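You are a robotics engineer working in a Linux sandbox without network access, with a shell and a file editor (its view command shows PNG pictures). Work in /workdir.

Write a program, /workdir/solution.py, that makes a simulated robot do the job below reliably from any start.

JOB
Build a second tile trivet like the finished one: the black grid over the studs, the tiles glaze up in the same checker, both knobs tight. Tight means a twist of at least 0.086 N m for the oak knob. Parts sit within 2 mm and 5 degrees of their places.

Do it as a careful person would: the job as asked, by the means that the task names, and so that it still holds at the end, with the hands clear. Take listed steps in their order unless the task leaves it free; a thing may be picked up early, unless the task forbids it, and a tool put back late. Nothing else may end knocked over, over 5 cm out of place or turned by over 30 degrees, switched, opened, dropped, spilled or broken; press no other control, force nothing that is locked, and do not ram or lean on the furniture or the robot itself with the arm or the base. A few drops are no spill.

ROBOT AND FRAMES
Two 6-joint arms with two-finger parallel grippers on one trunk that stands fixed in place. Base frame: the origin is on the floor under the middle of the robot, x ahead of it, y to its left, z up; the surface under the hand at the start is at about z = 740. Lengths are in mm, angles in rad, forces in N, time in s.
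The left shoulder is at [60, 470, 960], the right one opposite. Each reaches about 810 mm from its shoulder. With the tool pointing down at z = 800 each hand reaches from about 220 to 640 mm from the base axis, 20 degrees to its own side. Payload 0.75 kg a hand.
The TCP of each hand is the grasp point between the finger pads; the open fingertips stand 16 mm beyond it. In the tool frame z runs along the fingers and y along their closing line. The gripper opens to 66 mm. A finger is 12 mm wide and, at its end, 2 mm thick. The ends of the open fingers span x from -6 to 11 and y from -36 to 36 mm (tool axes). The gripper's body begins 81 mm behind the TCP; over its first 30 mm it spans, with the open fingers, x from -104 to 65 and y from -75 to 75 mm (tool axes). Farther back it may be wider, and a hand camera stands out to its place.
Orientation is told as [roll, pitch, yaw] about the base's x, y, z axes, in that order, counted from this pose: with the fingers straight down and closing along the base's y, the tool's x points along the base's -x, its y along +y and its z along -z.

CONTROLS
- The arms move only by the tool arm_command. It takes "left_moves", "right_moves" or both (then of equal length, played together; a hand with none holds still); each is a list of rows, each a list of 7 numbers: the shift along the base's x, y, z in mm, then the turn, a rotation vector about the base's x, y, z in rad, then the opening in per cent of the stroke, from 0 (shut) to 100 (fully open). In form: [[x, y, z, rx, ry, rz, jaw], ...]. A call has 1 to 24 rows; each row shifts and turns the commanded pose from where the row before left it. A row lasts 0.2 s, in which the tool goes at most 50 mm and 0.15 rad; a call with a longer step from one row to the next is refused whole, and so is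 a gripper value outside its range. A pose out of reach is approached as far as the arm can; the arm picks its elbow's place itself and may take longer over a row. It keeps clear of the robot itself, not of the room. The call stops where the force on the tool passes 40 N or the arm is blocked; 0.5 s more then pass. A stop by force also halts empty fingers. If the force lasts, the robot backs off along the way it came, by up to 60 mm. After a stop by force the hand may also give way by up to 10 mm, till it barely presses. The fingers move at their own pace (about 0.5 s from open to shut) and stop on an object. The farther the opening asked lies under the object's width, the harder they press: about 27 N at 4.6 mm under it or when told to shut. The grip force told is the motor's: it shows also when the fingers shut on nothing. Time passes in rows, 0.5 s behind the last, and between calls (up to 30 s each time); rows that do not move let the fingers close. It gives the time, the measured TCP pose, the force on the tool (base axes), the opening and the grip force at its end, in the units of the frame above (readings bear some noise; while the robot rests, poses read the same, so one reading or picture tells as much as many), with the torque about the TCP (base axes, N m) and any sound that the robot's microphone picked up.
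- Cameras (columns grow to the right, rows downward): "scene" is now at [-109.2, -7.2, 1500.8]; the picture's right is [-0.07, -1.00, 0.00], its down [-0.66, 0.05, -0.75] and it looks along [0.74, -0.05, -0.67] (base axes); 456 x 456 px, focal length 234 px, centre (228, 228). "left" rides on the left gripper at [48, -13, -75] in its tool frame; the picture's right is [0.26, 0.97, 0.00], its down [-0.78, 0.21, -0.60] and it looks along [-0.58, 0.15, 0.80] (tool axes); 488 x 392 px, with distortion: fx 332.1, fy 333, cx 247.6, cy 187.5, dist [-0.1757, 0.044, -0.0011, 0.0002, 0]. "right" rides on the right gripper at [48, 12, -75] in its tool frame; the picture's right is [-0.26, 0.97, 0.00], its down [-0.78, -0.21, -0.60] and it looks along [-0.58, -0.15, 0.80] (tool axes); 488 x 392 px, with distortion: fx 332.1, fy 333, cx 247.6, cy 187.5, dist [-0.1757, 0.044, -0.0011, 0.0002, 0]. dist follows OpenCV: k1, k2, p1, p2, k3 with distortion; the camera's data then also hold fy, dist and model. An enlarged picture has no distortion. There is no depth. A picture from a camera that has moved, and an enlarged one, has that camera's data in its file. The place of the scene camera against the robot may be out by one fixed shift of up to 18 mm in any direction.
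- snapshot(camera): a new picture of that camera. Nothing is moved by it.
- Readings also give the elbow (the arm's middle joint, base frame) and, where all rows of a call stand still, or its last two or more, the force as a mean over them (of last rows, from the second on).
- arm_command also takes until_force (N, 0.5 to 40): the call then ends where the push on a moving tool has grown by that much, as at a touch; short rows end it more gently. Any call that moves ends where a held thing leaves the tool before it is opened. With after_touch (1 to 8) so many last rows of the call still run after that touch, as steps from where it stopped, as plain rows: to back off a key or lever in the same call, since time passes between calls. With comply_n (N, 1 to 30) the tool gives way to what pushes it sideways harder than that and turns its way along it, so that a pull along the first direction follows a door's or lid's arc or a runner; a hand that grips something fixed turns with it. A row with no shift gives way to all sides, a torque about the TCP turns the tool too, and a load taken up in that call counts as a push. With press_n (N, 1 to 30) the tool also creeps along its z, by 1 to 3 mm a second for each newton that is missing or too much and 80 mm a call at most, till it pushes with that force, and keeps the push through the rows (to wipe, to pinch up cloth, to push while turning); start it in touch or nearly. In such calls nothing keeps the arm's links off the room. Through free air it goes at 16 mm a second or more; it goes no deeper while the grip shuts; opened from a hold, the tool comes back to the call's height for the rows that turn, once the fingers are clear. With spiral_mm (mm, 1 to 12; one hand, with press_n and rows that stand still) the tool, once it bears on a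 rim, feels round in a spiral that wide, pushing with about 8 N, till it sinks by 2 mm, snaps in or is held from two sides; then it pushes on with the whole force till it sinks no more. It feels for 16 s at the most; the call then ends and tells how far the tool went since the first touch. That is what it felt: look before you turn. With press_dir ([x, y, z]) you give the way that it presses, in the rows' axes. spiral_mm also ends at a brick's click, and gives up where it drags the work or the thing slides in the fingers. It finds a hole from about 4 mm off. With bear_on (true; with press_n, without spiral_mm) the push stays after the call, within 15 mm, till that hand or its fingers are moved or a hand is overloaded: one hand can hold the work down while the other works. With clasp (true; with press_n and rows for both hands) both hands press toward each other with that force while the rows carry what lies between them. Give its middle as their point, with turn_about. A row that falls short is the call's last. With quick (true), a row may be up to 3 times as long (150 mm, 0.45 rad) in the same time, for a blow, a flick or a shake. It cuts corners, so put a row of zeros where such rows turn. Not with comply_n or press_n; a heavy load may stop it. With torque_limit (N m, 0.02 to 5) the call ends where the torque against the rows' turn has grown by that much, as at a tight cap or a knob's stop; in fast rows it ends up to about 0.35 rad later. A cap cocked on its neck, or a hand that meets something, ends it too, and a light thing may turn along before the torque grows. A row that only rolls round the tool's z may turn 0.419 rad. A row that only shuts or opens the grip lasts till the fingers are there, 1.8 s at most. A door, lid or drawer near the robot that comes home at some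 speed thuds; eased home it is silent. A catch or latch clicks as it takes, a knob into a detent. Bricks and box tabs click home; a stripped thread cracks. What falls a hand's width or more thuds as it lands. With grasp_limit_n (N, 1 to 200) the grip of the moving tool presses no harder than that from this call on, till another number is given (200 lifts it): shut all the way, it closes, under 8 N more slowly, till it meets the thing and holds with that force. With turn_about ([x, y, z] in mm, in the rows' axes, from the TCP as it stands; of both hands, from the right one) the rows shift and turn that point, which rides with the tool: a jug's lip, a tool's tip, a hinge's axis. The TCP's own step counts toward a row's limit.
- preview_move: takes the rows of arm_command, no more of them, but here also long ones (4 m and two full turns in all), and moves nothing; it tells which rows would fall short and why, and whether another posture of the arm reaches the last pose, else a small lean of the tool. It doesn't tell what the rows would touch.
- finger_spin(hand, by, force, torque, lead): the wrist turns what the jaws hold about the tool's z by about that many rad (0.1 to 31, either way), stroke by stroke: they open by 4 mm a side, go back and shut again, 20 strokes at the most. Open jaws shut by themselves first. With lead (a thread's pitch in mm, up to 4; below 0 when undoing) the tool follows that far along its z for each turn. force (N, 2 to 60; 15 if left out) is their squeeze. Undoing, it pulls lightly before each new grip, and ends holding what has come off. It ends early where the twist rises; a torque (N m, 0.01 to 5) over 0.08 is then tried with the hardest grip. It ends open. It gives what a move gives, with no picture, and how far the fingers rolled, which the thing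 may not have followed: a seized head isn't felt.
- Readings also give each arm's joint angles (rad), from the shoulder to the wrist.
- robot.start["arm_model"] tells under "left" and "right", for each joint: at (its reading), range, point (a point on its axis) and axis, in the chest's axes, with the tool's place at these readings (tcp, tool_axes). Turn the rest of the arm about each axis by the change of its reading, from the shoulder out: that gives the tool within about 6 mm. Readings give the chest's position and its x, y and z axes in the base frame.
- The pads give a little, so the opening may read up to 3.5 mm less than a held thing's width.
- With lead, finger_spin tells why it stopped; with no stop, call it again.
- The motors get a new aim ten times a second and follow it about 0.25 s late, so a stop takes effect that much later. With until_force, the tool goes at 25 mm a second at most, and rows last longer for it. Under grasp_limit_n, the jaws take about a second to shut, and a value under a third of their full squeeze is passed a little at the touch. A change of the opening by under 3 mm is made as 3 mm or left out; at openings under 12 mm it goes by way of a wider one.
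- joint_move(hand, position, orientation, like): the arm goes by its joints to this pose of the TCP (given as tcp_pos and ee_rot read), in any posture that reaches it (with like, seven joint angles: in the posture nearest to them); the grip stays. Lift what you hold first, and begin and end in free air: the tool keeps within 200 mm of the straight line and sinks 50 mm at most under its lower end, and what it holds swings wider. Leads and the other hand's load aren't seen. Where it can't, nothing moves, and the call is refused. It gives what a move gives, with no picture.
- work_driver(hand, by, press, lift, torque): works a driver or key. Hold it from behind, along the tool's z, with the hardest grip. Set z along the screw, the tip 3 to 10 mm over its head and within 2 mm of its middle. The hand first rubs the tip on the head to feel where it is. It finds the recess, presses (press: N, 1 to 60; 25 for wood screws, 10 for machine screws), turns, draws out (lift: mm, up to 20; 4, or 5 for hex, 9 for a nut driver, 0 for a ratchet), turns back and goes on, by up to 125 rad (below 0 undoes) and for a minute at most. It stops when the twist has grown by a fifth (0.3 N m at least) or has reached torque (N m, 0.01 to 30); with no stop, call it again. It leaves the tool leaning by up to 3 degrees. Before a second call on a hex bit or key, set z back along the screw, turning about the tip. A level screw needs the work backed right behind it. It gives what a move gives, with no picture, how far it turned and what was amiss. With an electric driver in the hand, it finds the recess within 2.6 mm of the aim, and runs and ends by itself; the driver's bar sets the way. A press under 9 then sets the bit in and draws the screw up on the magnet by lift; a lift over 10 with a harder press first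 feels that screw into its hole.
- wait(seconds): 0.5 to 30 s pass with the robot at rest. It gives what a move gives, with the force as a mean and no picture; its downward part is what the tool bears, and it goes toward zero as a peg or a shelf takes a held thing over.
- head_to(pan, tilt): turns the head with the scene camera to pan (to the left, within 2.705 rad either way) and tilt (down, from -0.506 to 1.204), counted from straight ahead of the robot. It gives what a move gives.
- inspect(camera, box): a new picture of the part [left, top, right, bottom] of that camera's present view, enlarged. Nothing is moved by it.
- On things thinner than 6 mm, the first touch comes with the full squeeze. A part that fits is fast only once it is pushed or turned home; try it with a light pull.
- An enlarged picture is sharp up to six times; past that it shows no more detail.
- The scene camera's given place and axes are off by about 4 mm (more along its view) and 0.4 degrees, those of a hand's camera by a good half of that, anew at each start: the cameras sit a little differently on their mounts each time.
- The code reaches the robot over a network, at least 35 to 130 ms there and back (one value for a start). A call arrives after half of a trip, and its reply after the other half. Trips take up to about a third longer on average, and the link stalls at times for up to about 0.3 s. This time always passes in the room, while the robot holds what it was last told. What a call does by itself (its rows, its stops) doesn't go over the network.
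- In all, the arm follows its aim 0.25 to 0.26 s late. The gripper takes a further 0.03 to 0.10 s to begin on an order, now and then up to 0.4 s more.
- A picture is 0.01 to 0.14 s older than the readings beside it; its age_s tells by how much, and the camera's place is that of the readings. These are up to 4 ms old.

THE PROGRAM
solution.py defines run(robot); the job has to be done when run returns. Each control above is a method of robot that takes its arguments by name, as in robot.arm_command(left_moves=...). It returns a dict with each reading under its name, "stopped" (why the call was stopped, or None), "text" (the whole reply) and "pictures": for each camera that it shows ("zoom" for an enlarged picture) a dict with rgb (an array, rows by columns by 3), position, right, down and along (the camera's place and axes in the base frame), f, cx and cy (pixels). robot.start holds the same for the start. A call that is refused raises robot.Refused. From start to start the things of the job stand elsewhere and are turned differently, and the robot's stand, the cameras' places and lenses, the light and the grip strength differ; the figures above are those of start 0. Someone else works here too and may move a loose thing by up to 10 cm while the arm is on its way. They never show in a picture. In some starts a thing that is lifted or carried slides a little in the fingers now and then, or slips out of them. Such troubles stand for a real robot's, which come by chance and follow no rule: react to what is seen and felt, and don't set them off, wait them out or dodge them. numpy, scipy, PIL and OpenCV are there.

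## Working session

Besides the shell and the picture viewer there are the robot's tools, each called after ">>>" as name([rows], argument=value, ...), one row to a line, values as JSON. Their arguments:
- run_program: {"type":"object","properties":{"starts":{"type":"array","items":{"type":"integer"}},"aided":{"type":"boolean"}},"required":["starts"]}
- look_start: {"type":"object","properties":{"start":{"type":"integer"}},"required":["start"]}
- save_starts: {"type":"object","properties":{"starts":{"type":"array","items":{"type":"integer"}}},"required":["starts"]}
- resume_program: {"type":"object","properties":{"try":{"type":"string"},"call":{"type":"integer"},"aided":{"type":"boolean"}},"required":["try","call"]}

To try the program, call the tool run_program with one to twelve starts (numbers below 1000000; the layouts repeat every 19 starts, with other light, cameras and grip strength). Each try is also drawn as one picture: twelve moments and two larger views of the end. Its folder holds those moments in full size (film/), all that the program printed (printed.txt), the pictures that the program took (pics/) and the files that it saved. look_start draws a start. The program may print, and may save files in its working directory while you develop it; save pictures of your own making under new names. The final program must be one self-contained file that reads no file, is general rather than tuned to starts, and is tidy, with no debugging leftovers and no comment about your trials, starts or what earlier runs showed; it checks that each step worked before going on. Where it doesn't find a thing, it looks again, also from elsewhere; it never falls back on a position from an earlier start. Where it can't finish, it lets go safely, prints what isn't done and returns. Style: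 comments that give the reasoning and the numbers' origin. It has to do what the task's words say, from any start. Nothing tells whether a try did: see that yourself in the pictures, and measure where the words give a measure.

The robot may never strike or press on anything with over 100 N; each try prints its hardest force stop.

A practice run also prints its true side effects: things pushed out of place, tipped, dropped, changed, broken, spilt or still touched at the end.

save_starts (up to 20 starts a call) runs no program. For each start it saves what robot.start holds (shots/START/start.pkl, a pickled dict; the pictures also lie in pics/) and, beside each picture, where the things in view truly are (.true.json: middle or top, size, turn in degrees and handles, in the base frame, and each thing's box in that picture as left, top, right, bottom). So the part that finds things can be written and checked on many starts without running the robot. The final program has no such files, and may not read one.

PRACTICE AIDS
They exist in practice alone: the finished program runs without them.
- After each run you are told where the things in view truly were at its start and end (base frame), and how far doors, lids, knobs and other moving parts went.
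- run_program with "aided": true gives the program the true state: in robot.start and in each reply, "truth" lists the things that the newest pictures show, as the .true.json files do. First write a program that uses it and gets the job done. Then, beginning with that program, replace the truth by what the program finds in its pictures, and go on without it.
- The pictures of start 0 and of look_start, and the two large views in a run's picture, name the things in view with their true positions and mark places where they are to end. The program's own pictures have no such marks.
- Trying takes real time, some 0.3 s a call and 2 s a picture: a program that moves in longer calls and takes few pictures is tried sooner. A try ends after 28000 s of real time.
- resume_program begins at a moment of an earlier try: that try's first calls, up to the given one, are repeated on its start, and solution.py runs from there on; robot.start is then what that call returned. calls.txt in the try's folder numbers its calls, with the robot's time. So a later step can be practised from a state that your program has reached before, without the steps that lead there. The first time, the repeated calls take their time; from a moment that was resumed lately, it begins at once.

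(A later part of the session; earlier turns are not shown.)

```bash
cd /workdir && cat dev/f_survey.py
```

```text
# ---------------------------------------------------------------- the table, seen from the head

CELL = 2.0      # mm, of the plan views; they span all that the arms reach and the finished trivet
PLAN = np.stack(np.meshgrid(np.arange(170, 940, CELL), np.arange(-720, 660, CELL), indexing='ij'), -1)


def ramp(value, low, high):
    return np.clip((value - low) / (high - low), 0, 1).astype(np.float32)


def plate_gap(T, points):
    """How far points lie outside the outline of a plinth or grid at T, seen from above."""
    local = abs((points[..., :2] - T[:2, 3]) @ rot(UP * yaw_of(T))[:2, :2])
    return np.minimum((local - BODY / 2).max(-1), (local - (LENGTH / 2, TAB / 2)).max(-1))


def pocket_pose(T, pocket):
    return T @ pose((PITCH * pocket[0], PITCH * pocket[1], 0))


def peaks(score, least, apart):
    """The cells of the plan that beat all others within so many mm, the best first."""
    left, found = np.where(score > least, score, 0), []
    while left.max() > 0 and len(found) < 40:
        found.append(np.unravel_index(left.argmax(), left.shape))
        left[norm(PLAN - PLAN[found[-1]]) < apart] = 0
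    return found


def distinct(sightings):
    """The best first, and without second finds of one part."""
    kept = []
    for seen in sorted(sightings, key=lambda seen: -seen.support):
        if all(norm(middle_of(seen) - middle_of(other)) > 22 for other in kept):
            kept.append(seen)
    return kept


def patch(radius):
    """The points of a square of cells round the origin."""
    steps = np.arange(-radius, radius + 1, CELL)
    return np.stack(np.meshgrid(steps, steps, indexing='ij'), -1)


def stands_out(image, inside, outside):
    kernel = inside / inside.sum() - outside / outside.sum()
    return cv2.filter2D(image, -1, kernel.astype(np.float32))


class Survey:
    """What one wide, sharp picture of the head camera shows.

    Colours count as logarithms against the table's grey. On that scale green less blue is 1.05 for
    the plinth, 0.85 for a knob and 0.35 for a board; green less red is 0.4 for a green tile; the
    grid's brightness is -1.8, and a cream tile differs from the table by 0.1 at the most.
    """

    def __init__(self, view, camera):
        self.view, self.camera = view, camera
        middle = self.plan(view.log, 0)[(abs(PLAN - (510, 0)) < (190, 500)).all(-1)]
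        grey = np.median(middle[middle[:, 2] >= np.percentile(middle[:, 2], 55)], 0)
        self.log = view.log - grey
        self.orange, self.green = self.log @ np.float32(ORANGE), self.log @ np.float32(GREEN)
        self.bright = self.log[..., 1].copy()
        orange, green, bright = (self.plan(cv2.GaussianBlur(image, (0, 0), 1.5), 0)
                                 for image in (self.orange, self.green, self.bright))
        self.bare = (abs(orange) < 0.18) & (abs(green) < 0.12) & (bright > -0.7)
        # The table begins where most of the strip ahead of the robot has its colour for 20 mm on end.
        share = (self.bare & (bright > -0.2))[:, abs(PLAN[0, :, 1]) < 300].mean(1)
        self.edge = PLAN[np.argmax(np.minimum.reduce([share[k:k - 10] for k in range(10)]) > 0.5), 0, 0]

    def pixels(self, points):
        return self.view.pixels(apply(inv(self.camera.pose), points))

    def plan(self, image, height):
        """The image as seen from above, true for what lies so high over the table."""
        return sample(image, self.pixels(np.dstack([PLAN, np.full(PLAN.shape[:2], TABLE + height)])))

    def colour_at(self, T, height, radius=10):
        """Which glaze fills a square so high over the pose T; None for neither."""
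        pixels = self.pixels(apply(T @ pose(UP * height), np.pad(patch(radius), ((0, 0), (0, 0), (0, 1)))))
        orange, green, bright = (sample(image, pixels) for image in (self.orange, self.green, self.bright))
        if np.mean((green > 0.15) & (bright > -1.3) & (orange > -0.15)) > 0.8:
            return 'green'
        return 'cream' if np.mean((abs(orange) < 0.22) & (abs(green) < 0.12) & (bright > -0.5)) > 0.85 else None

    def plates(self, likeness, height, pockets, least):
        """Rough poses at which the outline of a plinth or grid fits a colour, the best first."""
        image, points, yaws = self.plan(likeness, height), patch(150), np.radians(np.arange(0, 180, 4))
        scores = []
        for yaw in yaws:
            local = points @ rot(UP * yaw)[:2, :2]
            gap = plate_gap(np.eye(4), local)
            hole = pockets & (abs(wrap(local, PITCH)).max(-1) < POCKET / 2) & (abs(local).max(-1) < BODY / 2)
            scores.append(stands_out(image, (gap < 0) & ~hole, hole | (abs(gap - 12) < 8)))
        return [flat_pose(*PLAN[cell], TABLE, yaws[np.argmax([score[cell] for score in scores])])
                for cell in peaks(np.max(scores, 0), least, 150)]

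    def plinths(self):
        return self.plates(ramp(self.orange, 0.5, 0.75), PLINTH_TOP / 2, False, 0.55)

    def grids(self):
        return self.plates(ramp(self.bright, -0.9, -1.4), RAILS + GRID_TOP / 2, True, 0.35)

    def candidates(self, score, least, taken):
        """The peaks of a score that lie on the table and off the plates in taken (pose, margin)."""
        score[PLAN[..., 0] < self.edge] = 0
        for T, margin in taken:
            score[plate_gap(T, PLAN) < margin] = 0
        return [PLAN[cell] for cell in peaks(score, least, 28)]

    def tiles(self, taken):
        # Cream is a little brighter or a little yellower than the bare table round it.
        smooth = cv2.GaussianBlur(self.log, (0, 0), 1.5)
        warm, bare = self.plan(smooth @ np.float32([1.0, 0.0, -0.6]), 18), self.bare.astype(np.float32)
        table = self.plan(smooth @ np.float32([1.0, 0.0, -0.6]), 0)
        warm -= cv2.GaussianBlur(table * bare, (0, 0), 25) / (cv2.GaussianBlur(bare, (0, 0), 25) + 0.01)
        orange, green = (self.plan(smooth @ np.float32(tint), 18) for tint in (ORANGE, GREEN))
        likeness = {'green': ramp(green, 0.1, 0.25),
                    'cream': (0.5 + 0.5 * ramp(warm, 0.01, 0.04)) * ramp(orange, 0.25, 0.18) * ramp(abs(green), 0.15, 0.08)}
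        distance, found, least = norm(patch(44)), [], {'green': 0.5, 'cream': 0.68}
        for colour, image in likeness.items():
            score = stands_out(image, distance < 17, abs(distance - 36) < 7)
            for spot in self.candidates(score, 0.3, taken):
                if self.colour_at(flat_pose(*spot, TABLE, 0), 18) == colour:
                    seen = best_stance(self.view, self.camera.pose, TILE_SHAPES[colour], np.r_[spot, TABLE + 14])
                    if (seen.support > least[colour] and tilt_of(seen.pose) < 0.55 and 2 < middle_of(seen)[2] - TABLE < 32
                            and self.colour_at(seen.pose, TILE_TOP, 16) == colour):
                        found.append(seen)
        return distinct(found)

    def knobs(self, taken):
        distance = norm(patch(40))
        score = stands_out(self.plan(ramp(self.orange, 0.5, 0.75), 22), distance < 15, abs(distance - 33) < 6)
        found = [best_stance(self.view, self.camera.pose, KNOB_SHAPE, np.r_[spot, TABLE + 20])
                 for spot in self.candidates(score, 0.55, taken)]
        return distinct(seen for seen in found if seen.support > 0.6)

    def room(self, plinth, tiles):
        """For each cell, how far off the nearest thing but the plinth is (below 0 inside one)."""
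        bare, eye = self.bare | (PLAN[..., 0] < self.edge + 6), self.camera.position
        for height in np.linspace(0, PLINTH_TOP + TILE_TOP, 5):      # the plinth hides some table behind it
            bare |= plate_gap(plinth, PLAN + (eye[:2] - PLAN) * height / (eye[2] - TABLE)) < 5
        bare = cv2.morphologyEx(bare.astype(np.uint8), cv2.MORPH_CLOSE, np.ones((4, 4), np.uint8))
        for tile in tiles:
            bare[norm(PLAN - tile.pose[:2, 3]) < 0.65 * TILE] = 0
        gaps = [cv2.distanceTransform(side, cv2.DIST_L2, 5) * CELL for side in (bare, 1 - bare)]
        return gaps[0] - gaps[1]


def joined(pieces):
    """Pictures side by side, each brought to the exposure of the one before."""
    whole = pieces[0].astype(np.float32)
    for piece in pieces[1:]:
        gain = np.median((whole[:, -3:].mean(1) + 1) / (piece[:, :3].mean(1) + 1), 0)
        whole = np.hstack([whole, piece * gain.astype(np.float32)])
    return whole


class Head:
    """The scene camera. It is aimed once, so that its errors stay the same."""

    def __init__(self, robot, belief):
        self.robot = robot
        robot.head_to(pan=0.0, tilt=0.95)       # puts the near half of the table mid-picture
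        self.wide = View(robot.snapshot(camera='scene')['pictures']['scene'])
        self.camera = Body(belief, self.wide.told, [10.0] * 3 + [0.007] * 3)

    def look(self, points, focal):
        """A picture that holds these points, pieced together from enlarged ones of this focal length."""
        size = len(self.wide.colour)
        side = max(int(size * self.wide.focal[0] / focal), size // 6)
        pixels = np.clip(self.wide.pixels(apply(inv(self.camera.pose), points)), 0, size)
        counts = np.clip(np.ceil(np.ptp(pixels, axis=0) / side), 1, size // side).astype(int)
        left, top = np.clip((pixels.min(0) + pixels.max(0) - counts * side) / 2, 0, size - counts * side)
        pieces = [[self.robot.inspect(camera='scene', box=[u, v, u + side, v + side])['pictures']['zoom']
                   for u in range(int(left), int(left) + counts[0] * side, side)]
                  for v in range(int(top), int(top) + counts[1] * side, side)]
        rows = [joined([piece['rgb'] for piece in row]).swapaxes(0, 1) for row in pieces]
        return View(dict(pieces[0][0], rgb=joined(rows).swapaxes(0, 1)))

    def survey(self):
        corners = [(*PLAN[i, j], TABLE) for i in (0, -1) for j in (0, -1)]
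        return Survey(self.look(corners, 900), self.camera)
```

```bash
cd /workdir && sed -n 1,300p dev/h_job.py
```

```text
# ---------------------------------------------------------------- the job

CRUISE = TABLE + 115     # height of an empty hand's TCP on its way; the tallest thing in reach has 66 mm
STUDS = (-STUD_X, STUD_X)


def on_seat(seat, T, period, shift, turn):
    """Whether a part at T, which looks the same after each turn by period, lies on a seat within these bounds."""
    local = inv(seat) @ T
    return max(norm(local[:2, 3]), abs(local[2, 3])) < shift and max(tilt_of(local), abs(wrap(yaw_of(local), period))) < turn


class Job:
    def __init__(self, robot):
        self.robot, self.belief = robot, Belief()
        self.arms = [Arm(robot, self.belief, side) for side in ('left', 'right')]
        self.head = Head(robot, self.belief)
        self.plinth, self.grid, self.pin, self.piece = (Body(self.belief, np.eye(4), np.ones(6), None, shape)
                                                        for shape in (PLINTH_SHAPE, GRID_SHAPE, STUD_SHAPE, None))
        self.survey, self.pattern, self.loose = None, None, []
        self.calibrated, self.held, self.drags = set(), None, 0
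        self.filled, self.tight = set(), set()

    # ---- what is where

    @property
    def grid_on(self):
        return self.grid.parent is self.plinth

    def seat(self, pocket):
        return pocket_pose(self.grid.pose, pocket)

    def stud(self, x):
        """Where a knob ends up on the stud at x."""
        return self.plinth.pose @ pose((x, 0, PLINTH_TOP + GRID_TOP))

    def fitted(self):
        """The plinth, the grid and the parts that are built in."""
        return ([self.plinth, self.grid]
                + [Sighting(TILE_SHAPES[self.pattern[pocket]], self.seat(pocket), 1) for pocket in self.filled]
                + [Sighting(KNOB_SHAPE, self.stud(x), 1) for x in self.tight])

    def around(self, T):
        """The things that may hide, or be in the way of, a tile or knob at T."""
        return self.fitted()[:2] + [other for other in self.fitted()[2:] + self.loose
                                    if 12 < norm(other.pose[:3, 3] - T[:3, 3]) < 250]

    def set_filled(self, pockets):
        self.filled = set(pockets)
        self.grid.shape = grid_shape(POCKETS - self.filled)

    def find(self, body, guesses, view, others=()):
        """Start a plate anew from the first of the guesses (pose, sigmas) that the head's picture bears out."""
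        def misfit(guess):
            body.put(*guess)
            return 0.05 * guess[1][2] ** 0.5 - body.fit(view, self.head.camera, others)[2]
        guess = cheapest(guesses, misfit)[1]
        if guess is not None:
            body.put(*guess)
        if guess is None or not body.see(view, self.head.camera, others):
            raise Trouble('the plinth or the grid is not to be seen')

    def read_model(self, survey, grids):
        """Read the checker off the finished trivet. Once ours is full too, ours is the nearer one."""
        for T in sorted(grids, key=lambda T: -T[0, 3]):
            seen = {pocket: survey.colour_at(pocket_pose(T, pocket), PLINTH_TOP + 8, 6) for pocket in POCKETS}
            for colours in (('green', 'cream'), ('cream', 'green')):
                pattern = {pocket: colours[sum(pocket) % 2] for pocket in POCKETS}
                if len(seen.items() & pattern.items()) >= 7:
                    self.pattern, self.model = pattern, T
                    return
        if self.pattern is None:
            raise Trouble('the finished trivet is not to be seen')

    def find_plates(self, survey):
        if self.grid_on:
            self.plinth.loosen(lying(3, 0.03, 0, 0))
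            if self.grid.see(survey.view, self.head.camera, self.fitted()):
                return
        grids, plinths = survey.grids(), survey.plinths()[:1]
        if plinths:
            self.find(self.plinth, [(T, lying(6, 0.05)) for T in plinths], survey.view)
        self.read_model(survey, grids)
        grids = [T for T in grids if norm(T[:3, 3] - self.model[:3, 3]) > 60][:1]
        # The grid lies on its rails or on the plinth, unless it has slipped or hangs on the studs.
        self.find(self.grid, [(raised(T, height), sigmas) for T in grids for height, sigmas in
                              ((RAILS, lying(6, 0.05, 0.7)), (5, lying(10, 0.05, 5, 0.1)), (30, lying(10, 0.05, 6, 0.1)))],
                  survey.view, self.fitted()[2:])
        if not plinths:
            below = flat_pose(*self.grid.position[:2], TABLE, yaw_of(self.grid.pose))
            self.find(self.plinth, [(below, lying(3, 0.03)), (below, lying(15, 0.15))], survey.view, [self.grid])
        self.check_grid()

    def check_grid(self):
        """If the grid lies over the studs, it moves with the plinth from now on."""
        seat = raised(self.plinth.pose, PLINTH_TOP)
        if on_seat(seat, self.grid.pose, np.pi, 5.0, 0.04):
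            self.plinth.put(self.plinth.pose, lying(1, 0.01))
            self.grid.put(seat, lying(0.4, 0.003, 0.1, 0.001), self.plinth)
        return self.grid_on

    def take_stock(self):
        for arm in self.arms:
            arm.park()
        survey = self.head.survey()
        if self.survey is None:      # the head camera is up to 18 mm off, till a part of known size places it
            for T in survey.plinths()[:1]:
                self.find(self.plinth, [(T, lying(6, 0.05))], survey.view)
            survey = Survey(survey.view, self.head.camera)
        self.survey = survey
        self.find_plates(survey)
        taken = [(self.model, 45), (self.plinth.pose, 10)]
        self.loose = survey.tiles(taken) + survey.knobs(taken)
        self.set_filled(pocket for pocket in POCKETS if self.grid_on and survey.colour_at(self.seat(pocket), TILE_TOP, 6))
        if self.filled:
            view = self.head.look(self.plinth_corners(), 1400)
            self.see_plate(self.head, view, self.grid)
            for pocket in sorted(self.filled):
                self.check_tile(view, self.head.camera, pocket, TILE_SHAPES[survey.colour_at(self.seat(pocket), TILE_TOP, 6)])

    def plinth_corners(self):
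        return apply(self.plinth.pose, np.vstack(PLINTH_SHAPE.corners) * (1.2, 1.2, 2))

    def check_tile(self, view, camera, pocket, shape):
        """Unless the right tile lies flat in this pocket, count the pocket as empty and the tile as loose."""
        seat = self.seat(pocket)
        seen = try_pose(view, camera.pose, shape, seat, lying(2.5, 0.04, 1.5, 0.08), self.around(seat))
        # One edge left on the pocket's wall tilts a tile by 0.14 rad.
        if shape is TILE_SHAPES[self.pattern[pocket]] and seen.support > 0.6 and on_seat(seat, seen.pose, QUARTER, 3.2, 0.07):
            return
        self.set_filled(self.filled - {pocket})
        if seen.support < 0.85:
            seen = best_stance(view, camera.pose, shape, apply(seat, UP * TILE_TOP * 0.7), self.around(seat))
        if seen.support > 0.6:
            self.loose.append(seen)

    def see_plate(self, arm, view, plate):
        """Place the plinth or the grid by a hand's picture; if it isn't there, look round its place."""
        others = self.around(raised(plate.pose, -30)) + ([self.piece] if self.piece.parent else [])
        for shift in (0, 5):
            (plate.parent if plate.parent is self.plinth else plate).loosen(lying(shift, shift / 100, 0, 0))
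            if plate.see(view, arm.camera, others):
                return
        raise Trouble('the plinth or the grid is not where it was')

    def face(self, arm, point, distance, turn=0.0):
        """Aim the arm's camera at a point from so far off."""
        def vantage(yaw, tilt):
            T = spun(bearing(point - arm.pivots[1]) + yaw) @ hold_at((0, 0, 0), tilt)
            return pose(T[:3, 3] + point - apply(T @ arm.mount, UP * distance), T[:3, :3])

        options = [vantage(yaw, tilt) for yaw in (turn, -turn) for tilt in (-0.2, 0.0, 0.2, 0.4)]
        T = cheapest(options, lambda T: effort(arm, T, OPEN))[1]
        arm.travel(options[1] if T is None else T, CRUISE)

    def use(self, arm):
        """Clear the other arm away. Before an arm's first work, two looks at the trivet calibrate it."""
        for other in self.arms:
            if other is not arm:
                other.park()
        if arm in self.calibrated:
            return
        plate = self.grid if self.grid_on else self.plinth
        for distance, turn in ((340, 0.0), (260, 0.5)):
            self.face(arm, plate.position, distance, turn)
            self.see_plate(arm, arm.look(calibrate=True), plate)
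        self.calibrated.add(arm)

    # ---- taking and leaving things

    def grab(self, arm, body, hold):
        """From above the body: go down, shut the fingers, and check by the opening that they have it."""
        arm.move(raised(body.pose @ hold, 2), 12)
        arm.settle(body.pose @ hold, 1.6, 20, 4)
        arm.grip(0)
        if abs(arm.width - WIDTHS[body.shape]) > 4:
            raise Trouble('the fingers did not get hold of the part')
        self.held = Plan(0, arm, body, hold, body.pose)
        # The fingers centre and square what they grip; only a miss along their pads stays.
        miss = (inv(body.pose @ hold) @ arm.pose)[:3, 3] * (1, 0, 1)
        body.put(arm.pose @ inv(hold @ pose(miss)), [1.0, 0.4, 1.0, 0.015, 0.03 if body is self.grid else 0.012, 0.015], arm)

    def see_held(self, view):
        """Place the held part in the hand, where it may have slid."""
        arm, body = self.held.arm, self.held.part
        if abs(arm.width - WIDTHS[body.shape]) > 4:
            raise Trouble('the part has slipped out of the fingers')
        # Seen face-on, a part's tilt shows only weakly: it counts as turned only if that fits clearly better.
        body.loosen([0.8, 0.2, 0.8, 0.003, 0.006, 0.003])
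        firm, cov = body.fit(view, arm.camera)[2], self.belief.cov.copy()
        if firm < 0.8:
            body.loosen([4, 0.5, 4, 0.03, 0.15, 0.03])
            if body.fit(view, arm.camera)[2] < firm + 0.1:
                self.belief.cov = cov
        if not body.see(view, arm.camera, needed=0.45):
            raise Trouble('the part is not to be seen between the fingers')

    def tool_for(self, T):
        """The tool's pose that brings the held part to T."""
        return T @ inv(self.held.part.local)

    def release(self, room=8.0, back=0.0):
        """Open the fingers by so many mm, lift the hand clear, and stand back by so many mm to look."""
        arm, body = self.held.arm, self.held.part
        arm.grip(min(OPEN, WIDTHS[body.shape] + room))
        body.put(body.pose, [2, 2, 2, 0.03, 0.03, 0.03])
        self.held = None
        arm.arrive(arm.way_through([raised(arm.pose, 28), arm.stood_back(raised(arm.pose, 45), back)], 15))

    def set_down(self, T):
        """Lower the held part till it stands at T, and leave it there."""
        arm = self.held.arm
        arm.move(self.tool_for(raised(T, 6)), 15)
        arm.settle(self.tool_for(raised(T, 4)), 2.0, 20, 3)
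        arm.push([self.tool_for(raised(T, -2))], 3)
        self.release(14)

    def see_piece(self, arm, part):
        """Look at a tile or knob from the hand; gives what is seen there."""
        seen = best_stance(arm.look(), arm.camera.pose, part.shape, middle_of(part), self.around(part.pose))
        if seen.support < 0.6:
            raise Trouble('a part is not where it was')
        return seen

    def take_piece(self, parts, choose):
        """Take one of these tiles or knobs, as planned by choose(parts). Gives the plan."""
        plan = choose(parts)
        arm, before = plan.arm, plan.part
        self.use(arm)
        arm.jaw = opening_for(before.shape)
        # From straight above, a part shows no sides and lies at the picture's rim; so the hand stands back.
        arm.travel(arm.stood_back(raised(before.pose @ plan.hold, 70), 35), CRUISE)
        seen = self.see_piece(arm, before)
        self.loose = [other for other in self.loose if norm(middle_of(other) - middle_of(before)) > 12] + [seen]
        plan = choose([seen])
        if plan.arm is not arm:
            arm = plan.arm
            self.use(arm)
            arm.jaw = opening_for(seen.shape)
        piece, level = self.piece, tilt_of(seen.pose) < 0.03
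        piece.shape = seen.shape
        piece.put(plan.part.pose, lying(3, 0.04, 2, 0.004 if level else 0.04))
        if norm(twist_between(arm.pose, piece.pose @ plan.hold)[3:]) > 0.3:
            arm.travel(raised(piece.pose @ plan.hold, 70), CRUISE)
        # The last look is from just over the part, in case it has been moved in the meantime.
        arm.move(raised(piece.pose @ plan.hold, 26), 15)
        self.loose.pop()
        if not piece.see(arm.look(), arm.camera, self.around(piece.pose)):
            raise Trouble('a part is not where it was')
        self.grab(arm, piece, plan.hold)
        return plan

    def carry(self, plate, place, height):
        """Carry the held part low, so that it would not fall far, to so high over a place on the plate."""
        T = self.tool_for(raised(plate.pose @ place, height))
        self.held.arm.travel(T, T[2, 3])
        return self.look_over()

    def look_over(self):
        """Place both the held part and the trivet by one picture, so that the arm's errors drop out."""
        view = self.held.arm.look()
        self.see_held(view)
        self.see_plate(self.held.arm, view, self.grid)
        return view

    def touched(self):
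        """The trivet slides at a few newtons, and the grid has some play on the studs."""
        self.plinth.loosen(lying(2, 0.02, 0, 0))
        self.grid.loosen(lying(0.3, 0.002, 0, 0))

    # ---- the plinth

    def plan_drag(self):
        """Where the plinth has to go for the arms to reach all of it from above, and by which way."""
        room = np.float32(np.minimum(self.survey.room(self.plinth.pose, self.loose), PLAN[..., 0] - self.survey.edge + 4))
        rim = np.vstack([PLINTH_SHAPE.samples[::3, :3], *PLINTH_SHAPE.corners])
        here = np.r_[self.plinth.position[:2], yaw_of(self.plinth.pose)]
        spots = PLAN[::3, ::3][norm(PLAN[::3, ::3] - here[:2]) < 260]

        def crowding(x, y, yaw):
            """How much is missing of 10 mm of room all round."""
            cells = (apply(flat_pose(x, y, TABLE, yaw), rim)[:, :2] - PLAN[0, 0]) / CELL
            return max(0.0, 10 - sample(room, cells[None, :, ::-1]).min())

        # Crosswise, each stud is near one arm, and the body can come close to the table's edge.
        _, goal = cheapest(spots, lambda spot: max(norm(spot - arm.pivots[1, :2]) for arm in self.arms)
                           + 30 * crowding(*spot, QUARTER))
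        turn = wrap(QUARTER - here[2], np.pi)
        if norm(goal - here[:2]) < 20 and abs(turn) < 0.15:
            return None
        options = []
        for yaw in here[2] + np.array([turn, turn - np.copysign(np.pi, turn)]):
            # It turns on the way to some spot that has room for that, and goes straight from there.
            ways = (np.vstack([np.linspace(here, (*spot, yaw), 9), np.linspace((*spot, yaw), (*goal, yaw), 5)[1:]])
                    for spot in spots[::7] if norm(spot - here[:2]) + norm(spot - goal) < norm(goal - here[:2]) + 60)
            toll, way = cheapest(ways, lambda way: np.mean([crowding(*step) for step in way]) / 2
                                 + norm(np.diff(way[:, :2], axis=0)).sum() / 500)
            poses = [flat_pose(x, y, TABLE, angle) for x, y, angle in way]
            for arm in self.arms:
                for hold in TAB_HOLDS:
```

```bash
cd /workdir && sed -n 300,600p dev/h_job.py
```

```text
                for hold in TAB_HOLDS:
                    tools = [T @ hold for T in poses[::2]]
                    cost = toll + 0.3 * abs(yaw - here[2]) + max(effort(arm, T, OPEN) for T in tools)
                    if cost < np.inf and abs(np.diff([arm.posture(T) for T in tools], axis=0)).max() < 2:
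                        options.append(Plan(cost, arm, self.plinth, hold, poses))
        return cheapest(options, lambda plan: plan.cost)[1]

    def drag(self, plan):
        """Draw the plinth over the table by one of its tabs."""
        arm, plinth = plan.arm, self.plinth
        self.use(arm)
        arm.jaw = OPEN
        arm.travel(raised(plinth.pose @ plan.hold, 70), CRUISE)
        self.see_plate(arm, arm.look(), plinth)
        self.grab(arm, plinth, plan.hold)
        self.held = self.held._replace(goal=None)
        arm.push([self.tool_for(raised(T, 2)) for T in plan.goal[1:]], 10)
        arm.settle(self.tool_for(plan.goal[-1]), 3.0, 100, 2)
        self.release(OPEN)

    # ---- the grid

    def lay_grid(self):
        grid, plinth = self.grid, self.plinth
        plan = plan_carry(self.arms, [Sighting(GRID_SHAPE, grid.pose, 1)], GRID_HOLDS,
                          [raised(plinth.pose, PLINTH_TOP)], self.loose)
        if plan is None:
            raise Trouble('no arm reaches both the grid and the plinth')
        arm, hold, seat = plan.arm, inv(grid.pose) @ plan.part.pose @ plan.hold, inv(plinth.pose) @ plan.goal
        seat = seat @ inv(plan.part.pose) @ grid.pose
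        self.use(arm)
        arm.jaw = opening_for(GRID_SHAPE)
        arm.travel(raised(grid.pose @ hold, 90), CRUISE)
        self.see_plate(arm, arm.look(), grid)
        arm.move(raised(grid.pose @ hold, 25), 15)
        self.see_plate(arm, arm.look(), grid)
        self.grab(arm, grid, hold)
        arm.move(raised(arm.pose, 30), 8)
        T = self.tool_for(raised(plinth.pose @ seat, STUD + 18))
        arm.travel(T, T[2, 3])
        self.see_from_head(arm)
        self.held = self.held._replace(goal=None)
        if any(self.thread_grid(seat) for _ in range(3)):
            self.swing_grid(seat)
        self.release(14)

    def see_from_head(self, arm):
        """The held grid hides the plinth from the hand; the head sees both in one picture."""
        self.see_held(arm.look())
        view = self.head.look(self.plinth_corners(), 1400)
        into = inv(self.head.camera.pose) @ arm.pose
        view.cover(apply(into, [(x, y, z) for x in (-104, 70) for y in (-75, 75) for z in (-60, -240)]), 4)
        view.cover(apply(into, [(x, y, z) for x in (-25, 25) for y in (-30, 30) for z in (0, -60)]), 4)
        self.plinth.loosen(lying(0.5, 0.003, 0, 0))
        self.grid.see(view, self.head.camera)
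        self.see_plate(self.head, view, self.plinth)

    def thread_grid(self, seat):
        """One attempt to lower the held grid over the studs; tells whether at least one of them went in."""
        arm = self.held.arm

        def over(height):
            return self.tool_for(raised(self.plinth.pose @ seat, height))

        arm.move(over(STUD + 5), 6)
        self.see_from_head(arm)
        arm.settle(over(STUD + 3), 0.9, STUD_X)
        arm.push([over(STUD - 6)], 2)
        if arm.position[2] > over(STUD - 3.5)[2, 3]:
            arm.send([np.zeros(6)] * 2, press_n=5, spiral_mm=4, press_dir=[0, 0, -1])
        self.touched()
        return arm.position[2] < over(STUD - 2.5)[2, 3]

    def swing_grid(self, seat):
        """Let go of the grid, and nudge it to either side with the open fingers in its pockets.

        The holes have half a mm of play, so often just one has its stud. The grid then swings round that
        stud, which takes the other hole over the other stud, and drops by its own weight.
        """
        arm, T = self.held.arm, self.plinth.pose @ seat
        arm.grip(WIDTHS[GRID_SHAPE] + 8)
        middle = self.tool_for(raised(T, 7))
        fingers = apply(inv(T) @ middle, np.vstack([finger_section(arm.jaw, 1, back) for back in (0, 8)]))[:, 1]
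        shifts = (POCKET / 2 + 5 - fingers.max(), -POCKET / 2 - 5 - fingers.min(), 0)
        arm.push([middle] + [nudged(middle, np.r_[T[:3, 1] * shift, 0, 0, 0]) for shift in shifts], 2)

    # ---- the tiles and the knobs

    def fetch(self, parts, holds, plate, place):
        """Take one of these parts so that it can go to a place on the plate; gives that place, turned to suit.

        Where no arm reaches both, the other arm hands the part on by setting it down on a tile.
        """
        shape = parts[0].shape

        def choose(parts):
            obstacles, goal = self.fitted() + self.loose, plate.pose @ place
            plan = plan_carry(self.arms, parts, holds, [goal], obstacles)
            if plan is None or plan.cost > 3.5:
                tops = [raised(self.seat(pocket), TILE_TOP) for pocket in self.filled]
                relays = [(plan_carry([giver], parts, KNOB_HOLDS if shape is KNOB_SHAPE else holds, [top], obstacles),
                           plan_carry([taker], [Sighting(shape, top, 1)], holds, [goal], []))
                          for top in tops for giver, taker in (self.arms, self.arms[::-1])]
                cost, relay = cheapest(relays, lambda pair: pair[0].cost + pair[1].cost if all(pair) else np.inf)
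                if cost < (plan.cost if plan else np.inf):
                    plan = relay[0]
            if plan is None:
                raise Trouble('a part is out of reach')
            return plan._replace(goal=inv(plate.pose) @ plan.goal)

        for _ in range(3):
            goal = self.take_piece(parts, choose).goal
            self.held.arm.move(raised(self.held.arm.pose, 30), 10)
            if norm(goal[:3, 3] - place[:3, 3]) < 6:
                return goal
            self.carry(plate, goal, 35)
            self.set_down(plate.pose @ goal)
            parts = [Sighting(shape, self.piece.pose, 1)]
            self.loose += parts
        raise Trouble('a part could not be handed on')

    def next_tile(self):
        """Which pocket to fill next, and the tiles to choose from. What lies on the trivet goes first."""
        tiles = sorted((part for part in self.loose if part.shape is not KNOB_SHAPE), key=lambda part: -part.support)
        empty = sorted(POCKETS - self.filled, key=lambda pocket: norm(self.seat(pocket)[:3, 3] - self.arms[0].pivots[1]))
        strays = [tile for tile in tiles if plate_gap(self.grid.pose, tile.pose[:3, 3]) < 5]
        for stray in strays:
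            for pocket in sorted(empty, key=lambda pocket: norm(self.seat(pocket)[:3, 3] - stray.pose[:3, 3])):
                if TILE_SHAPES[self.pattern[pocket]] is stray.shape and all(
                        norm(other.pose[:2, 3] - self.seat(pocket)[:2, 3]) > 48 for other in strays if other is not stray):
                    return pocket, [stray]
        for pocket in empty:
            # A find beyond the number that is still wanted is a false one, and has the poorest fit.
            wanted = sum(self.pattern[other] == self.pattern[pocket] for other in empty)
            parts = [tile for tile in tiles if tile.shape is TILE_SHAPES[self.pattern[pocket]]][:wanted]
            if parts:
                return pocket, parts
        raise Trouble('a tile is not to be seen')

    def slide_in(self, seat):
        """Set the held tile into a pocket (its seat in the grid's frame).

        The pocket has about 1 mm of play, less than the hand's own scatter. So the tile is dipped in by
        one corner, 2.5 mm short of the pocket's corner each way, and slid on till both walls stop it.
        Then it is square over the pocket, and is levelled and pressed home.
        """
        arm = self.held.arm
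        # Pressing down makes the soft arm skid away from its shoulder, so the slide goes that way too.
        corner = np.copysign((1, 1, 0), -apply(inv(self.grid.pose @ seat), arm.pivots[1]))

        def stage(shift, height, dip=0.11):      # that dip puts the corner 4.4 mm under the middle
            return self.tool_for(self.grid.pose @ seat @ pose(shift * corner + UP * height, rot(np.cross(UP, corner) * dip)))

        arm.move(stage(-2.5, GRID_TOP + 10), 12)
        self.look_over()
        arm.settle(stage(-2.5, GRID_TOP + 2.5), 1.3)
        self.held = self.held._replace(goal=None)
        arm.push([stage(5, GRID_TOP + 0.5), stage(3, 0, 0.06), stage(1, -3, 0)], 2)
        self.touched()

    def set_tile(self, pocket, parts):
        seat = self.fetch(parts, TILE_HOLDS, self.grid, pocket_pose(np.eye(4), pocket))
        arm = self.held.arm
        self.carry(self.grid, seat, 40)
        self.slide_in(seat)
        self.release(back=70)
        self.set_filled(self.filled | {pocket})
        view = arm.look()
        self.see_plate(arm, view, self.grid)
        self.check_tile(view, arm.camera, pocket, self.piece.shape)

    def thread_knob(self, seat, shift):
        """One attempt to push the held knob onto its stud; tells whether it sank by the 6 mm of plain bore."""
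        arm = self.held.arm

        def over(height):
            return self.tool_for(self.plinth.pose @ seat @ pose(shift + UP * height))

        arm.move(over(STUD_END + 6), 12)
        self.look_over()
        arm.settle(over(STUD_END + 3), 0.6, 0)
        arm.push([over(0)], 2)
        self.touched()
        self.look_over()
        return (inv(self.plinth.pose @ seat) @ self.piece.pose)[2, 3] < STUD_END - 3

    def tighten(self, seat):
        """Screw the held knob down, stroke by stroke, till the wrist stalls on it."""
        arm, turned = self.held.arm, 0.0
        arm.relax()
        for _ in range(24):      # the thread takes about 35 rad, or 11 strokes
            stroke = min(3.3, 2.8 - arm.wrist)
            short = arm.roll(stroke, torque_limit=0.12)
            # The wrist lags by 0.02 rad at the most when it runs free; each 0.015 rad more is 0.1 N m.
            if short > 0.04 and arm.roll(0.1) > 0.035:
                return
            turned += stroke - short
            arm.grip(opening_for(KNOB_SHAPE) - 3)
            arm.roll(-1.6 - arm.wrist)
            goal = raised(self.plinth.pose @ seat, max(0.0, STUD_END - 6 - turned / (2 * np.pi))) @ SPINNING_HOLD
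            if norm(goal[:3, 3] - arm.position) > 3.5:
                arm.settle(pose(goal[:3, 3], rot(UP * (yaw_of(arm.pose) - yaw_of(goal))) @ goal[:3, :3]), 1.5, 0, 2)
                arm.relax()
            arm.grip(0)
            if abs(arm.width - WIDTHS[KNOB_SHAPE]) > 5:
                raise Trouble('a knob has come off its stud')
        raise Trouble('a knob does not get tight')

    def screw_knob(self, x):
        parts = [part for part in self.loose if part.shape is KNOB_SHAPE][:len(STUDS) - len(self.tight)]
        if not parts:
            raise Trouble('a knob is not to be seen')
        seat = self.fetch(parts, [SPINNING_HOLD], self.plinth, inv(self.plinth.pose) @ self.stud(x))
        arm = self.held.arm
        view = self.carry(self.plinth, seat, 45)
        # The grid has play on the studs, so the stud itself has to be seen.
        self.pin.put(self.stud(x), np.full(6, 1e-3), self.plinth)
        self.pin.see(view, arm.camera, [self.piece])
        if not any(self.thread_knob(seat, 1.5 * shift) for shift in [0 * UP] + SIDES):
            raise Trouble('a knob does not go onto its stud')
        self.held = self.held._replace(goal=None)
        self.tighten(seat)
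        self.touched()
        self.release(14, back=20)
        self.tight.add(x)

    # ---- all of it

    def work(self):
        """Look over the table and do the next stage of the job. Tells whether all was found done."""
        self.take_stock()
        if not self.grid_on:
            plan = self.plan_drag() if self.drags < 3 else None
            if plan:
                self.drags += 1
                self.drag(plan)
            else:
                self.lay_grid()
        elif self.filled != POCKETS:
            for _ in range(2 * len(POCKETS)):
                if self.filled != POCKETS:
                    self.set_tile(*self.next_tile())
        elif len(self.tight) < len(STUDS):
            self.screw_knob(next(x for x in STUDS if x not in self.tight))
        else:
            return True
        return False

    def let_go(self):
        """After a step that failed: put back what is still held, unless it has met the trivet, and open the hands."""
        try:
            if self.held:
                arm, body, home = self.held.arm, self.held.part, self.held.goal
                arm.relax()
                if home is None or abs(arm.width - WIDTHS[body.shape]) > 4:
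                    self.release()
                else:
                    arm.travel(self.tool_for(raised(home, 30)), self.tool_for(raised(body.pose, TABLE + 60 - body.position[2]))[2, 3])
                    self.set_down(home)
        except (Trouble, self.robot.Refused):
            pass
        if self.held:
            self.held.part.put(self.held.part.pose, np.ones(6))
            self.held = None
        for arm in self.arms:
            if arm.jaw == 0:
                arm.grip(min(OPEN, arm.width + 10))


def run(robot):
    job = Job(robot)
    for _ in range(16):
        try:
            if job.work():
                return
        except (Trouble, robot.Refused) as trouble:
            print('Starting over from a new look:', trouble)
            job.let_go()
```

```bash
cd /workdir && cat dev/z_log.py dev/x_tile.py dev/x_knob.py sm.py fn.sh ed.py lib.py; ls runs | tail -20; df -h /workdir | tail -1
```

```text
# ================= development harness
import time, traceback, functools, pickle
np.set_printoptions(suppress=True, linewidth=200, precision=2)
LOG = dict(depth=0, clock=0, calls=0, n=0, view=None, im=None, truth=None)
LINES = []; DUMP = []
def say(*a): LINES.append(f"{LOG['calls']:4d} {LOG['clock']:5.0f} " + '  ' * LOG['depth'] + ' '.join(str(x) for x in a))
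def show(T): return f"{T[:3,3].round(1)} yaw{np.degrees(yaw_of(T)):.1f} tilt{np.degrees(tilt_of(T)):.1f}"
def name(s): return {PLINTH_SHAPE:'plinth',GRID_SHAPE:'grid',KNOB_SHAPE:'knob',STUD_SHAPE:'stud',TILE_SHAPES['green']:'green',TILE_SHAPES['cream']:'cream'}.get(s,'grid')
class Spy:
    def __init__(s, robot):
        s.r = robot; s.Refused = robot.Refused; s.start = dict(robot.start); LOG['truth'] = s.start.get('truth')
        if 'arm_model' not in s.start or s.start['clock'] > 0.5:
            s.start = dict(robot.wait(seconds=2)); s.start['arm_model'] = MODEL; LOG['resumed'] = True
            s.start['pictures'] = {h: robot.snapshot(camera=h)['pictures'][h] for h in ('left', 'right')}
    def __getattr__(s, n):
        def f(**k):
            r = getattr(s.r, n)(**k); LOG['calls'] += 1; LOG['clock'] = r.get('clock', LOG['clock'])
            if r.get('truth'): LOG['truth'] = r['truth']
            t = [l for l in r['text'].split('\n') if l and not l.startswith(('left_', 'right_', 'chest', 'head', 'clock', 'stops so', 'left joints', 'right joints', 'picture', 'truth'))]
            if t and n not in ('snapshot', 'inspect', 'head_to'): say('>>', n, ' | '.join(t)[:300])
            return r
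        return f
def flush():
    if LOG['im'] is not None: cv2.imwrite(f"d{LOG['n']:04d}.jpg", LOG['im'], [cv2.IMWRITE_JPEG_QUALITY, 85])
    LOG['im'] = LOG['view'] = None
def paint(view, shape, T, others, ok):
    if LOG['view'] is not view:
        flush(); LOG['view'] = view; LOG['n'] = LOG['calls']; LOG['im'] = view.colour.clip(0, 255).astype(np.uint8)[..., ::-1].copy()
    o = Outline(view, shape, T, others)
    if len(o.pixels):
        for u, f in zip(o.pixels, sample(view.free, o.pixels[:, None], cv2.INTER_NEAREST)[:, 0]):
            if f: cv2.circle(LOG['im'], (int(u[0] * 16), int(u[1] * 16)), 10, (255, 0, 255) if ok else (0, 0, 255), -1, cv2.LINE_AA, 4)
def wrap_method(cls, n, before=None, after=None):
    f = getattr(cls, n)
    def g(s, *a, **k):
        if before: say(n, before(s, *a, **k))
        LOG['depth'] += bool(before)
        try: r = f(s, *a, **k)
        finally: LOG['depth'] -= bool(before)
        if after: say(n + ':', after(s, r, *a, **k))
        return r
    setattr(cls, n, g)
_vi = View.__init__
def vi(s, p): _vi(s, p); s.raw = p
View.__init__ = vi
def keep(v):
    if not hasattr(v, 'kept'): v.kept = dict({k: x for k, x in v.raw.items() if k != 'rgb'}, png=cv2.imencode('.png', v.raw['rgb'], [cv2.IMWRITE_PNG_COMPRESSION, 1])[1])
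    return v.kept
_see = Body.see
def see(s, view, camera, others=(), needed=0.55):
    if view.lens is not None:
        T, sl = s.belief.relation(camera, s); DUMP.append(dict(pic=keep(view), kind='held' if isinstance(s.parent, Arm) else 'see', n=LOG['calls'], free=np.packbits(view.free), eye=camera.pose, shape=name(s.shape), T=T, spread=sl @ s.belief.cov @ sl.T, others=[(name(o.shape), o.pose) for o in others if o is not s]))
    T0 = inv(camera.pose) @ s.pose; ok = _see(s, view, camera, others, needed); T = inv(camera.pose) @ s.pose; d = twist_between(T0, T)
    paint(view, s.shape, T, [(o.shape, inv(camera.pose) @ o.pose) for o in others if o is not s], ok)
    say(f"see {name(s.shape)} {s.support:.2f} d{norm(d[:3]):.1f}/{np.degrees(norm(d[3:])):.1f}", show(s.pose) if not isinstance(s.parent, Arm) else 'held ' + show(inv(s.local)))
    return ok
Body.see = see
_bs = best_stance
def best_stance(view, eye, shape, middle, others=()):
    r = _bs(view, eye, shape, middle, others)
    if view.lens is not None: DUMP.append(dict(pic=keep(view), kind='stance', n=LOG['calls'], free=np.packbits(view.free), eye=eye, shape=name(shape), middle=middle, others=[(name(o.shape), o.pose) for o in others], out=r.pose))
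    paint(view, shape, inv(eye) @ r.pose, [(o.shape, inv(eye) @ o.pose) for o in others], r.support > .6)
    if view.lens is not None: say(f"stance {name(shape)} {r.support:.2f} off{(middle_of(r)-middle).round(1)}", show(r.pose))
    return r
def miss(a, T):
    m = twist_between(T @ pose(FINGERTIP), a.pose @ pose(FINGERTIP)); return f"miss{m[:3].round(1)} {np.degrees(m[3:]).round(1)} F{a.force.round(0)}"
wrap_method(Arm, 'settle', None, lambda s, r, T, *a, **k: f"{r} " + miss(s, T))
wrap_method(Arm, 'push', None, lambda s, r, P, *a: miss(s, P[-1]))
wrap_method(Arm, 'travel', None, lambda s, r, T, h: f"{s.side} " + miss(s, raised(T, max(0, h - T[2, 3]))))
wrap_method(Arm, 'grip', None, lambda s, r, o: f"{o:.0f} -> {s.width}")
wrap_method(Job, 'take_stock', lambda s: '', lambda s, r: f"edge {s.survey.edge} on {s.grid_on} filled {len(s.filled)} loose " + ' '.join(f"{name(p.shape)[0]}{p.pose[:3,3].round().astype(int)}{p.support:.2f}" for p in s.loose))
wrap_method(Job, 'grab', lambda s, arm, body, hold: f"{arm.side} {name(body.shape)} tilt{np.degrees(np.arcsin(-(body.pose@hold)[2,0])):.0f} q{arm.joints}")
wrap_method(Job, 'release', lambda s, *a, **k: 'at ' + show(s.held.part.pose))
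for _n in ('drag', 'lay_grid', 'set_tile', 'screw_knob', 'set_down', 'slide_in', 'thread_grid', 'swing_grid', 'thread_knob', 'tighten'):
    wrap_method(Job, _n, lambda s, *a: (f"cost {a[0].cost:.1f} to " + show(a[0].goal[-1]) if isinstance(a[0], Plan) else str(a[0])[:12]) if a else '')
_fp = Job.find_plates
def fp(s, survey):
    if LOG.pop('resumed', 0):
        P = survey.plinths()[:1]; G = [g for g in survey.grids() if g[0, 3] < 560 and abs(g[1, 3]) < 190]
        if G and (not P or norm(G[0][:2, 3] - P[0][:2, 3]) < 25):
            s.read_model(survey, survey.grids()); s.plinth.put(G[0], lying(6, .05)); s.grid.put(raised(G[0], PLINTH_TOP), lying(.4, .003, .1, .001), s.plinth)
            s.set_filled({p for p in POCKETS if survey.colour_at(s.seat(p), TILE_TOP, 6)})
    _fp(s, survey)
Job.find_plates = fp
def truth(*names):
    say('TRUE', ' | '.join(f"{t['name'][-6:]} {t['centre']} y{t['yaw']} t{t['tilt']}" + str({k: v for k, v in t.items() if k not in ('name', 'centre', 'yaw', 'tilt', 'size', 'box', 'foot_top_z')} or '') for t in LOG['truth'] or [] if any(n in t['name'] for n in names)))
wrap_method(Arm, 'roll', None, lambda s, r, a, *_, **k: f"{a:.2f} short {r:.3f} lag {s.sense*(s.aim[5]-s.joints[5]):.3f} M{s.moment[2]} w{s.width} at{s.position.round(1)}")
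wrap_method(Job, 'thread_knob', None, lambda s, r, seat, sh: f"{r} {(inv(s.plinth.pose @ seat) @ s.piece.pose)[:3, 3]}")
wrap_method(Job, 'thread_grid', None, lambda s, r, seat: f"{r} {show(inv(s.plinth.pose @ seat) @ s.grid.pose)}")
def true_near(p, word):
    c = [t for t in LOG['truth'] or [] if word in t['name'] and 'board' not in t['name']]
    t = min(c, key=lambda t: norm(np.array(t['centre']) - p), default=None)
    return t and f"TRUE z{t['centre'][2]:.0f} t{t['tilt']}"
_ct = Job.check_tile
def ct(s, view, camera, pocket, shape):
    seat = s.seat(pocket); r = try_pose(view, camera.pose, shape, seat, lying(2.5, 0.04, 1.5, 0.08), s.around(seat)); l = inv(seat) @ r.pose
    paint(view, shape, inv(camera.pose) @ r.pose, [(o.shape, inv(camera.pose) @ o.pose) for o in s.around(seat)], True)
    _ct(s, view, camera, pocket, shape)
    say('check', 'head' if view.lens is None else 'hand', pocket, pocket in s.filled, f"{r.support:.2f} xy{norm(l[:2,3]):.1f} z{l[2,3]:.1f} t{np.degrees(tilt_of(l)):.1f} y{np.degrees(yaw_of(l)):.1f}", true_near(seat[:3, 3], ' tile') or '')
Job.check_tile = ct
_Trouble = Trouble.__init__
Trouble.__init__ = lambda s, m: (say('TROUBLE', m), _Trouble(s, m))[1]
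_run = run
def run(robot):
    t = time.process_time()
    try: _run(Spy(robot))
    except Exception: say('EXC', traceback.format_exc()[-500:])
    pickle.dump(DUMP, open('dump.pkl', 'wb')); flush(); say('cpu', round(time.process_time() - t)); open('log.txt', 'w').write('\n'.join(LINES) + '\n')
    print('\n'.join(l[:110] for l in LINES if 'EXC' in l or 'cpu' in l)[-700:])

def _run(robot):
    job = Job(robot); rng = np.random.default_rng(int(robot.start['left_tcp_pos'][0])); _si = Job.slide_in
    def bad(s, seat):
        arm = s.held.arm; a = rng.integers(8) * np.pi / 4; off = rng.uniform(2, 3.5) * np.array([np.cos(a), np.sin(a), 0]); say('BAD', off)
        st = lambda h: s.tool_for(s.grid.pose @ seat @ pose(off + UP * h))
        arm.move(st(16), 12); s.look_over(); arm.settle(st(8), 0.8); s.held = s.held._replace(goal=None); arm.push([st(4.5)], 2); s.touched()
    job.take_stock(); k = 0
    while job.filled != POCKETS and k < 24:
        k += 1; Job.slide_in = bad if k % 2 else _si
        try: job.set_tile(*job.next_tile())
        except Trouble: job.let_go()
        if k % 2: job.take_stock()
    job.take_stock()

def _run(robot):
    B = Belief(); arm = Arm(robot, B, 'left'); arm.park()
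    T = pose((340, 115, 850), FINGERS_DOWN) @ spun(0.8)
    arm.travel(T, 850)
    def rep(t): say(t, (1000 * (arm.aim - arm.joints)).round(0), np.degrees(arm.reading[:2, 2]).round(1), np.degrees(arm.forward(arm.aim)[0][:2, 2]).round(1), arm.reading[:3, 3].round(1), arm.forward(arm.aim)[0][:3, 3].round(1))
    rep('start')
    for k in range(7):
        for share in (0.5, 1.0): arm.roll(-share * (arm.wrist + 1.6), 0.6 * (T[:3, 3] - arm.position) * (k > 3))
        rep('back')
        arm.roll(3.3, **(dict(torque_limit=0.12) if k > 1 else {})); rep('fwd ')
import sys,glob,re
for r in sys.argv[1:]:
  for d in sorted(glob.glob(f'runs/{r}_*'),key=lambda d:int(d.split('start')[-1])):
    try: L=open(d+'/log.txt').read().split('\n')
    except Exception as e: print(d,'no log'); continue
    print('==',d,L[-2].strip(), 'grid tries',sum('thread_grid:' in l for l in L),'knob tries',sum('thread_knob:' in l for l in L),'tiles',sum('set_tile' in l for l in L), 'stock',sum('take_stock:' in l for l in L))
    for l in L:
        if 'TROUBLE' in l or 'EXC' in l or ('>>' in l and 'torque' not in l and 'joint_move' not in l): print('   ',re.sub(r'\s+',' ',l)[:150])
show () 
{ 
    awk -v a=$2 -v b=$3 '$1>=a && $1<=b' runs/$1/log.txt | sed 's/  */ /g' | cut -c1-${4:-130}
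}
def sub(path,a,b):
    path='/workdir/dev/'+path; s=open(path).read(); assert s.count(a)==1,(path,a[:60],s.count(a)); open(path,'w').write(s.replace(a,b))
def between(path,a,b,new):
    path='/workdir/dev/'+path; s=open(path).read(); assert s.count(a)==1,(path,a,s.count(a)); i=s.index(a); j=s.index(b,i) if b else len(s); open(path,'w').write(s[:i]+new+s[j:])
import glob,pickle,sys,time
for f in sorted(glob.glob('/workdir/dev/[a-h]_*.py')): exec(compile(open(f).read(),f,'exec'))
np.set_printoptions(suppress=True,linewidth=200,precision=2)
def canvas(view,sc=1): return cv2.resize(view.colour.clip(0,255).astype(np.uint8),None,fx=sc,fy=sc,interpolation=cv2.INTER_CUBIC)[...,::-1].copy()
def draw(im,view,shape,T,others=(),sc=1,col=(255,0,255)):
    o=Outline(view,shape,T,others)
    if not len(o.pixels): return
    fr=sample(view.free,o.pixels[:,None],cv2.INTER_NEAREST)[:,0]
    for u,f in zip((o.pixels+.5)*sc-.5,fr):
        if f: cv2.circle(im,(int(u[0]*16),int(u[1]*16)),12,col,-1,cv2.LINE_AA,4)
def tile_images(ims,cols):
    H=max(i.shape[0] for i in ims);W=max(i.shape[1] for i in ims)
    ims=[cv2.copyMakeBorder(i,0,H-i.shape[0],0,W-i.shape[1],0) for i in ims]
    while len(ims)%cols: ims.append(ims[0]*0)
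    return np.vstack([np.hstack(ims[i:i+cols]) for i in range(0,len(ims),cols)])
SETS=sorted(glob.glob('/workdir/runs/008_start*'),key=lambda s:int(s.split('start')[1]))
014_start2
014_start5
015_start10
015_start5
016_start5
017_start5
018_start5
019_start5
020_start5
021_start5
022_start5
023_start19
023_start20
023_start21
023_start22
024_start19
024_start22
024_start4
025_start19
026_start22
/dev/vda        252G  3.0G   79G   4% /
```

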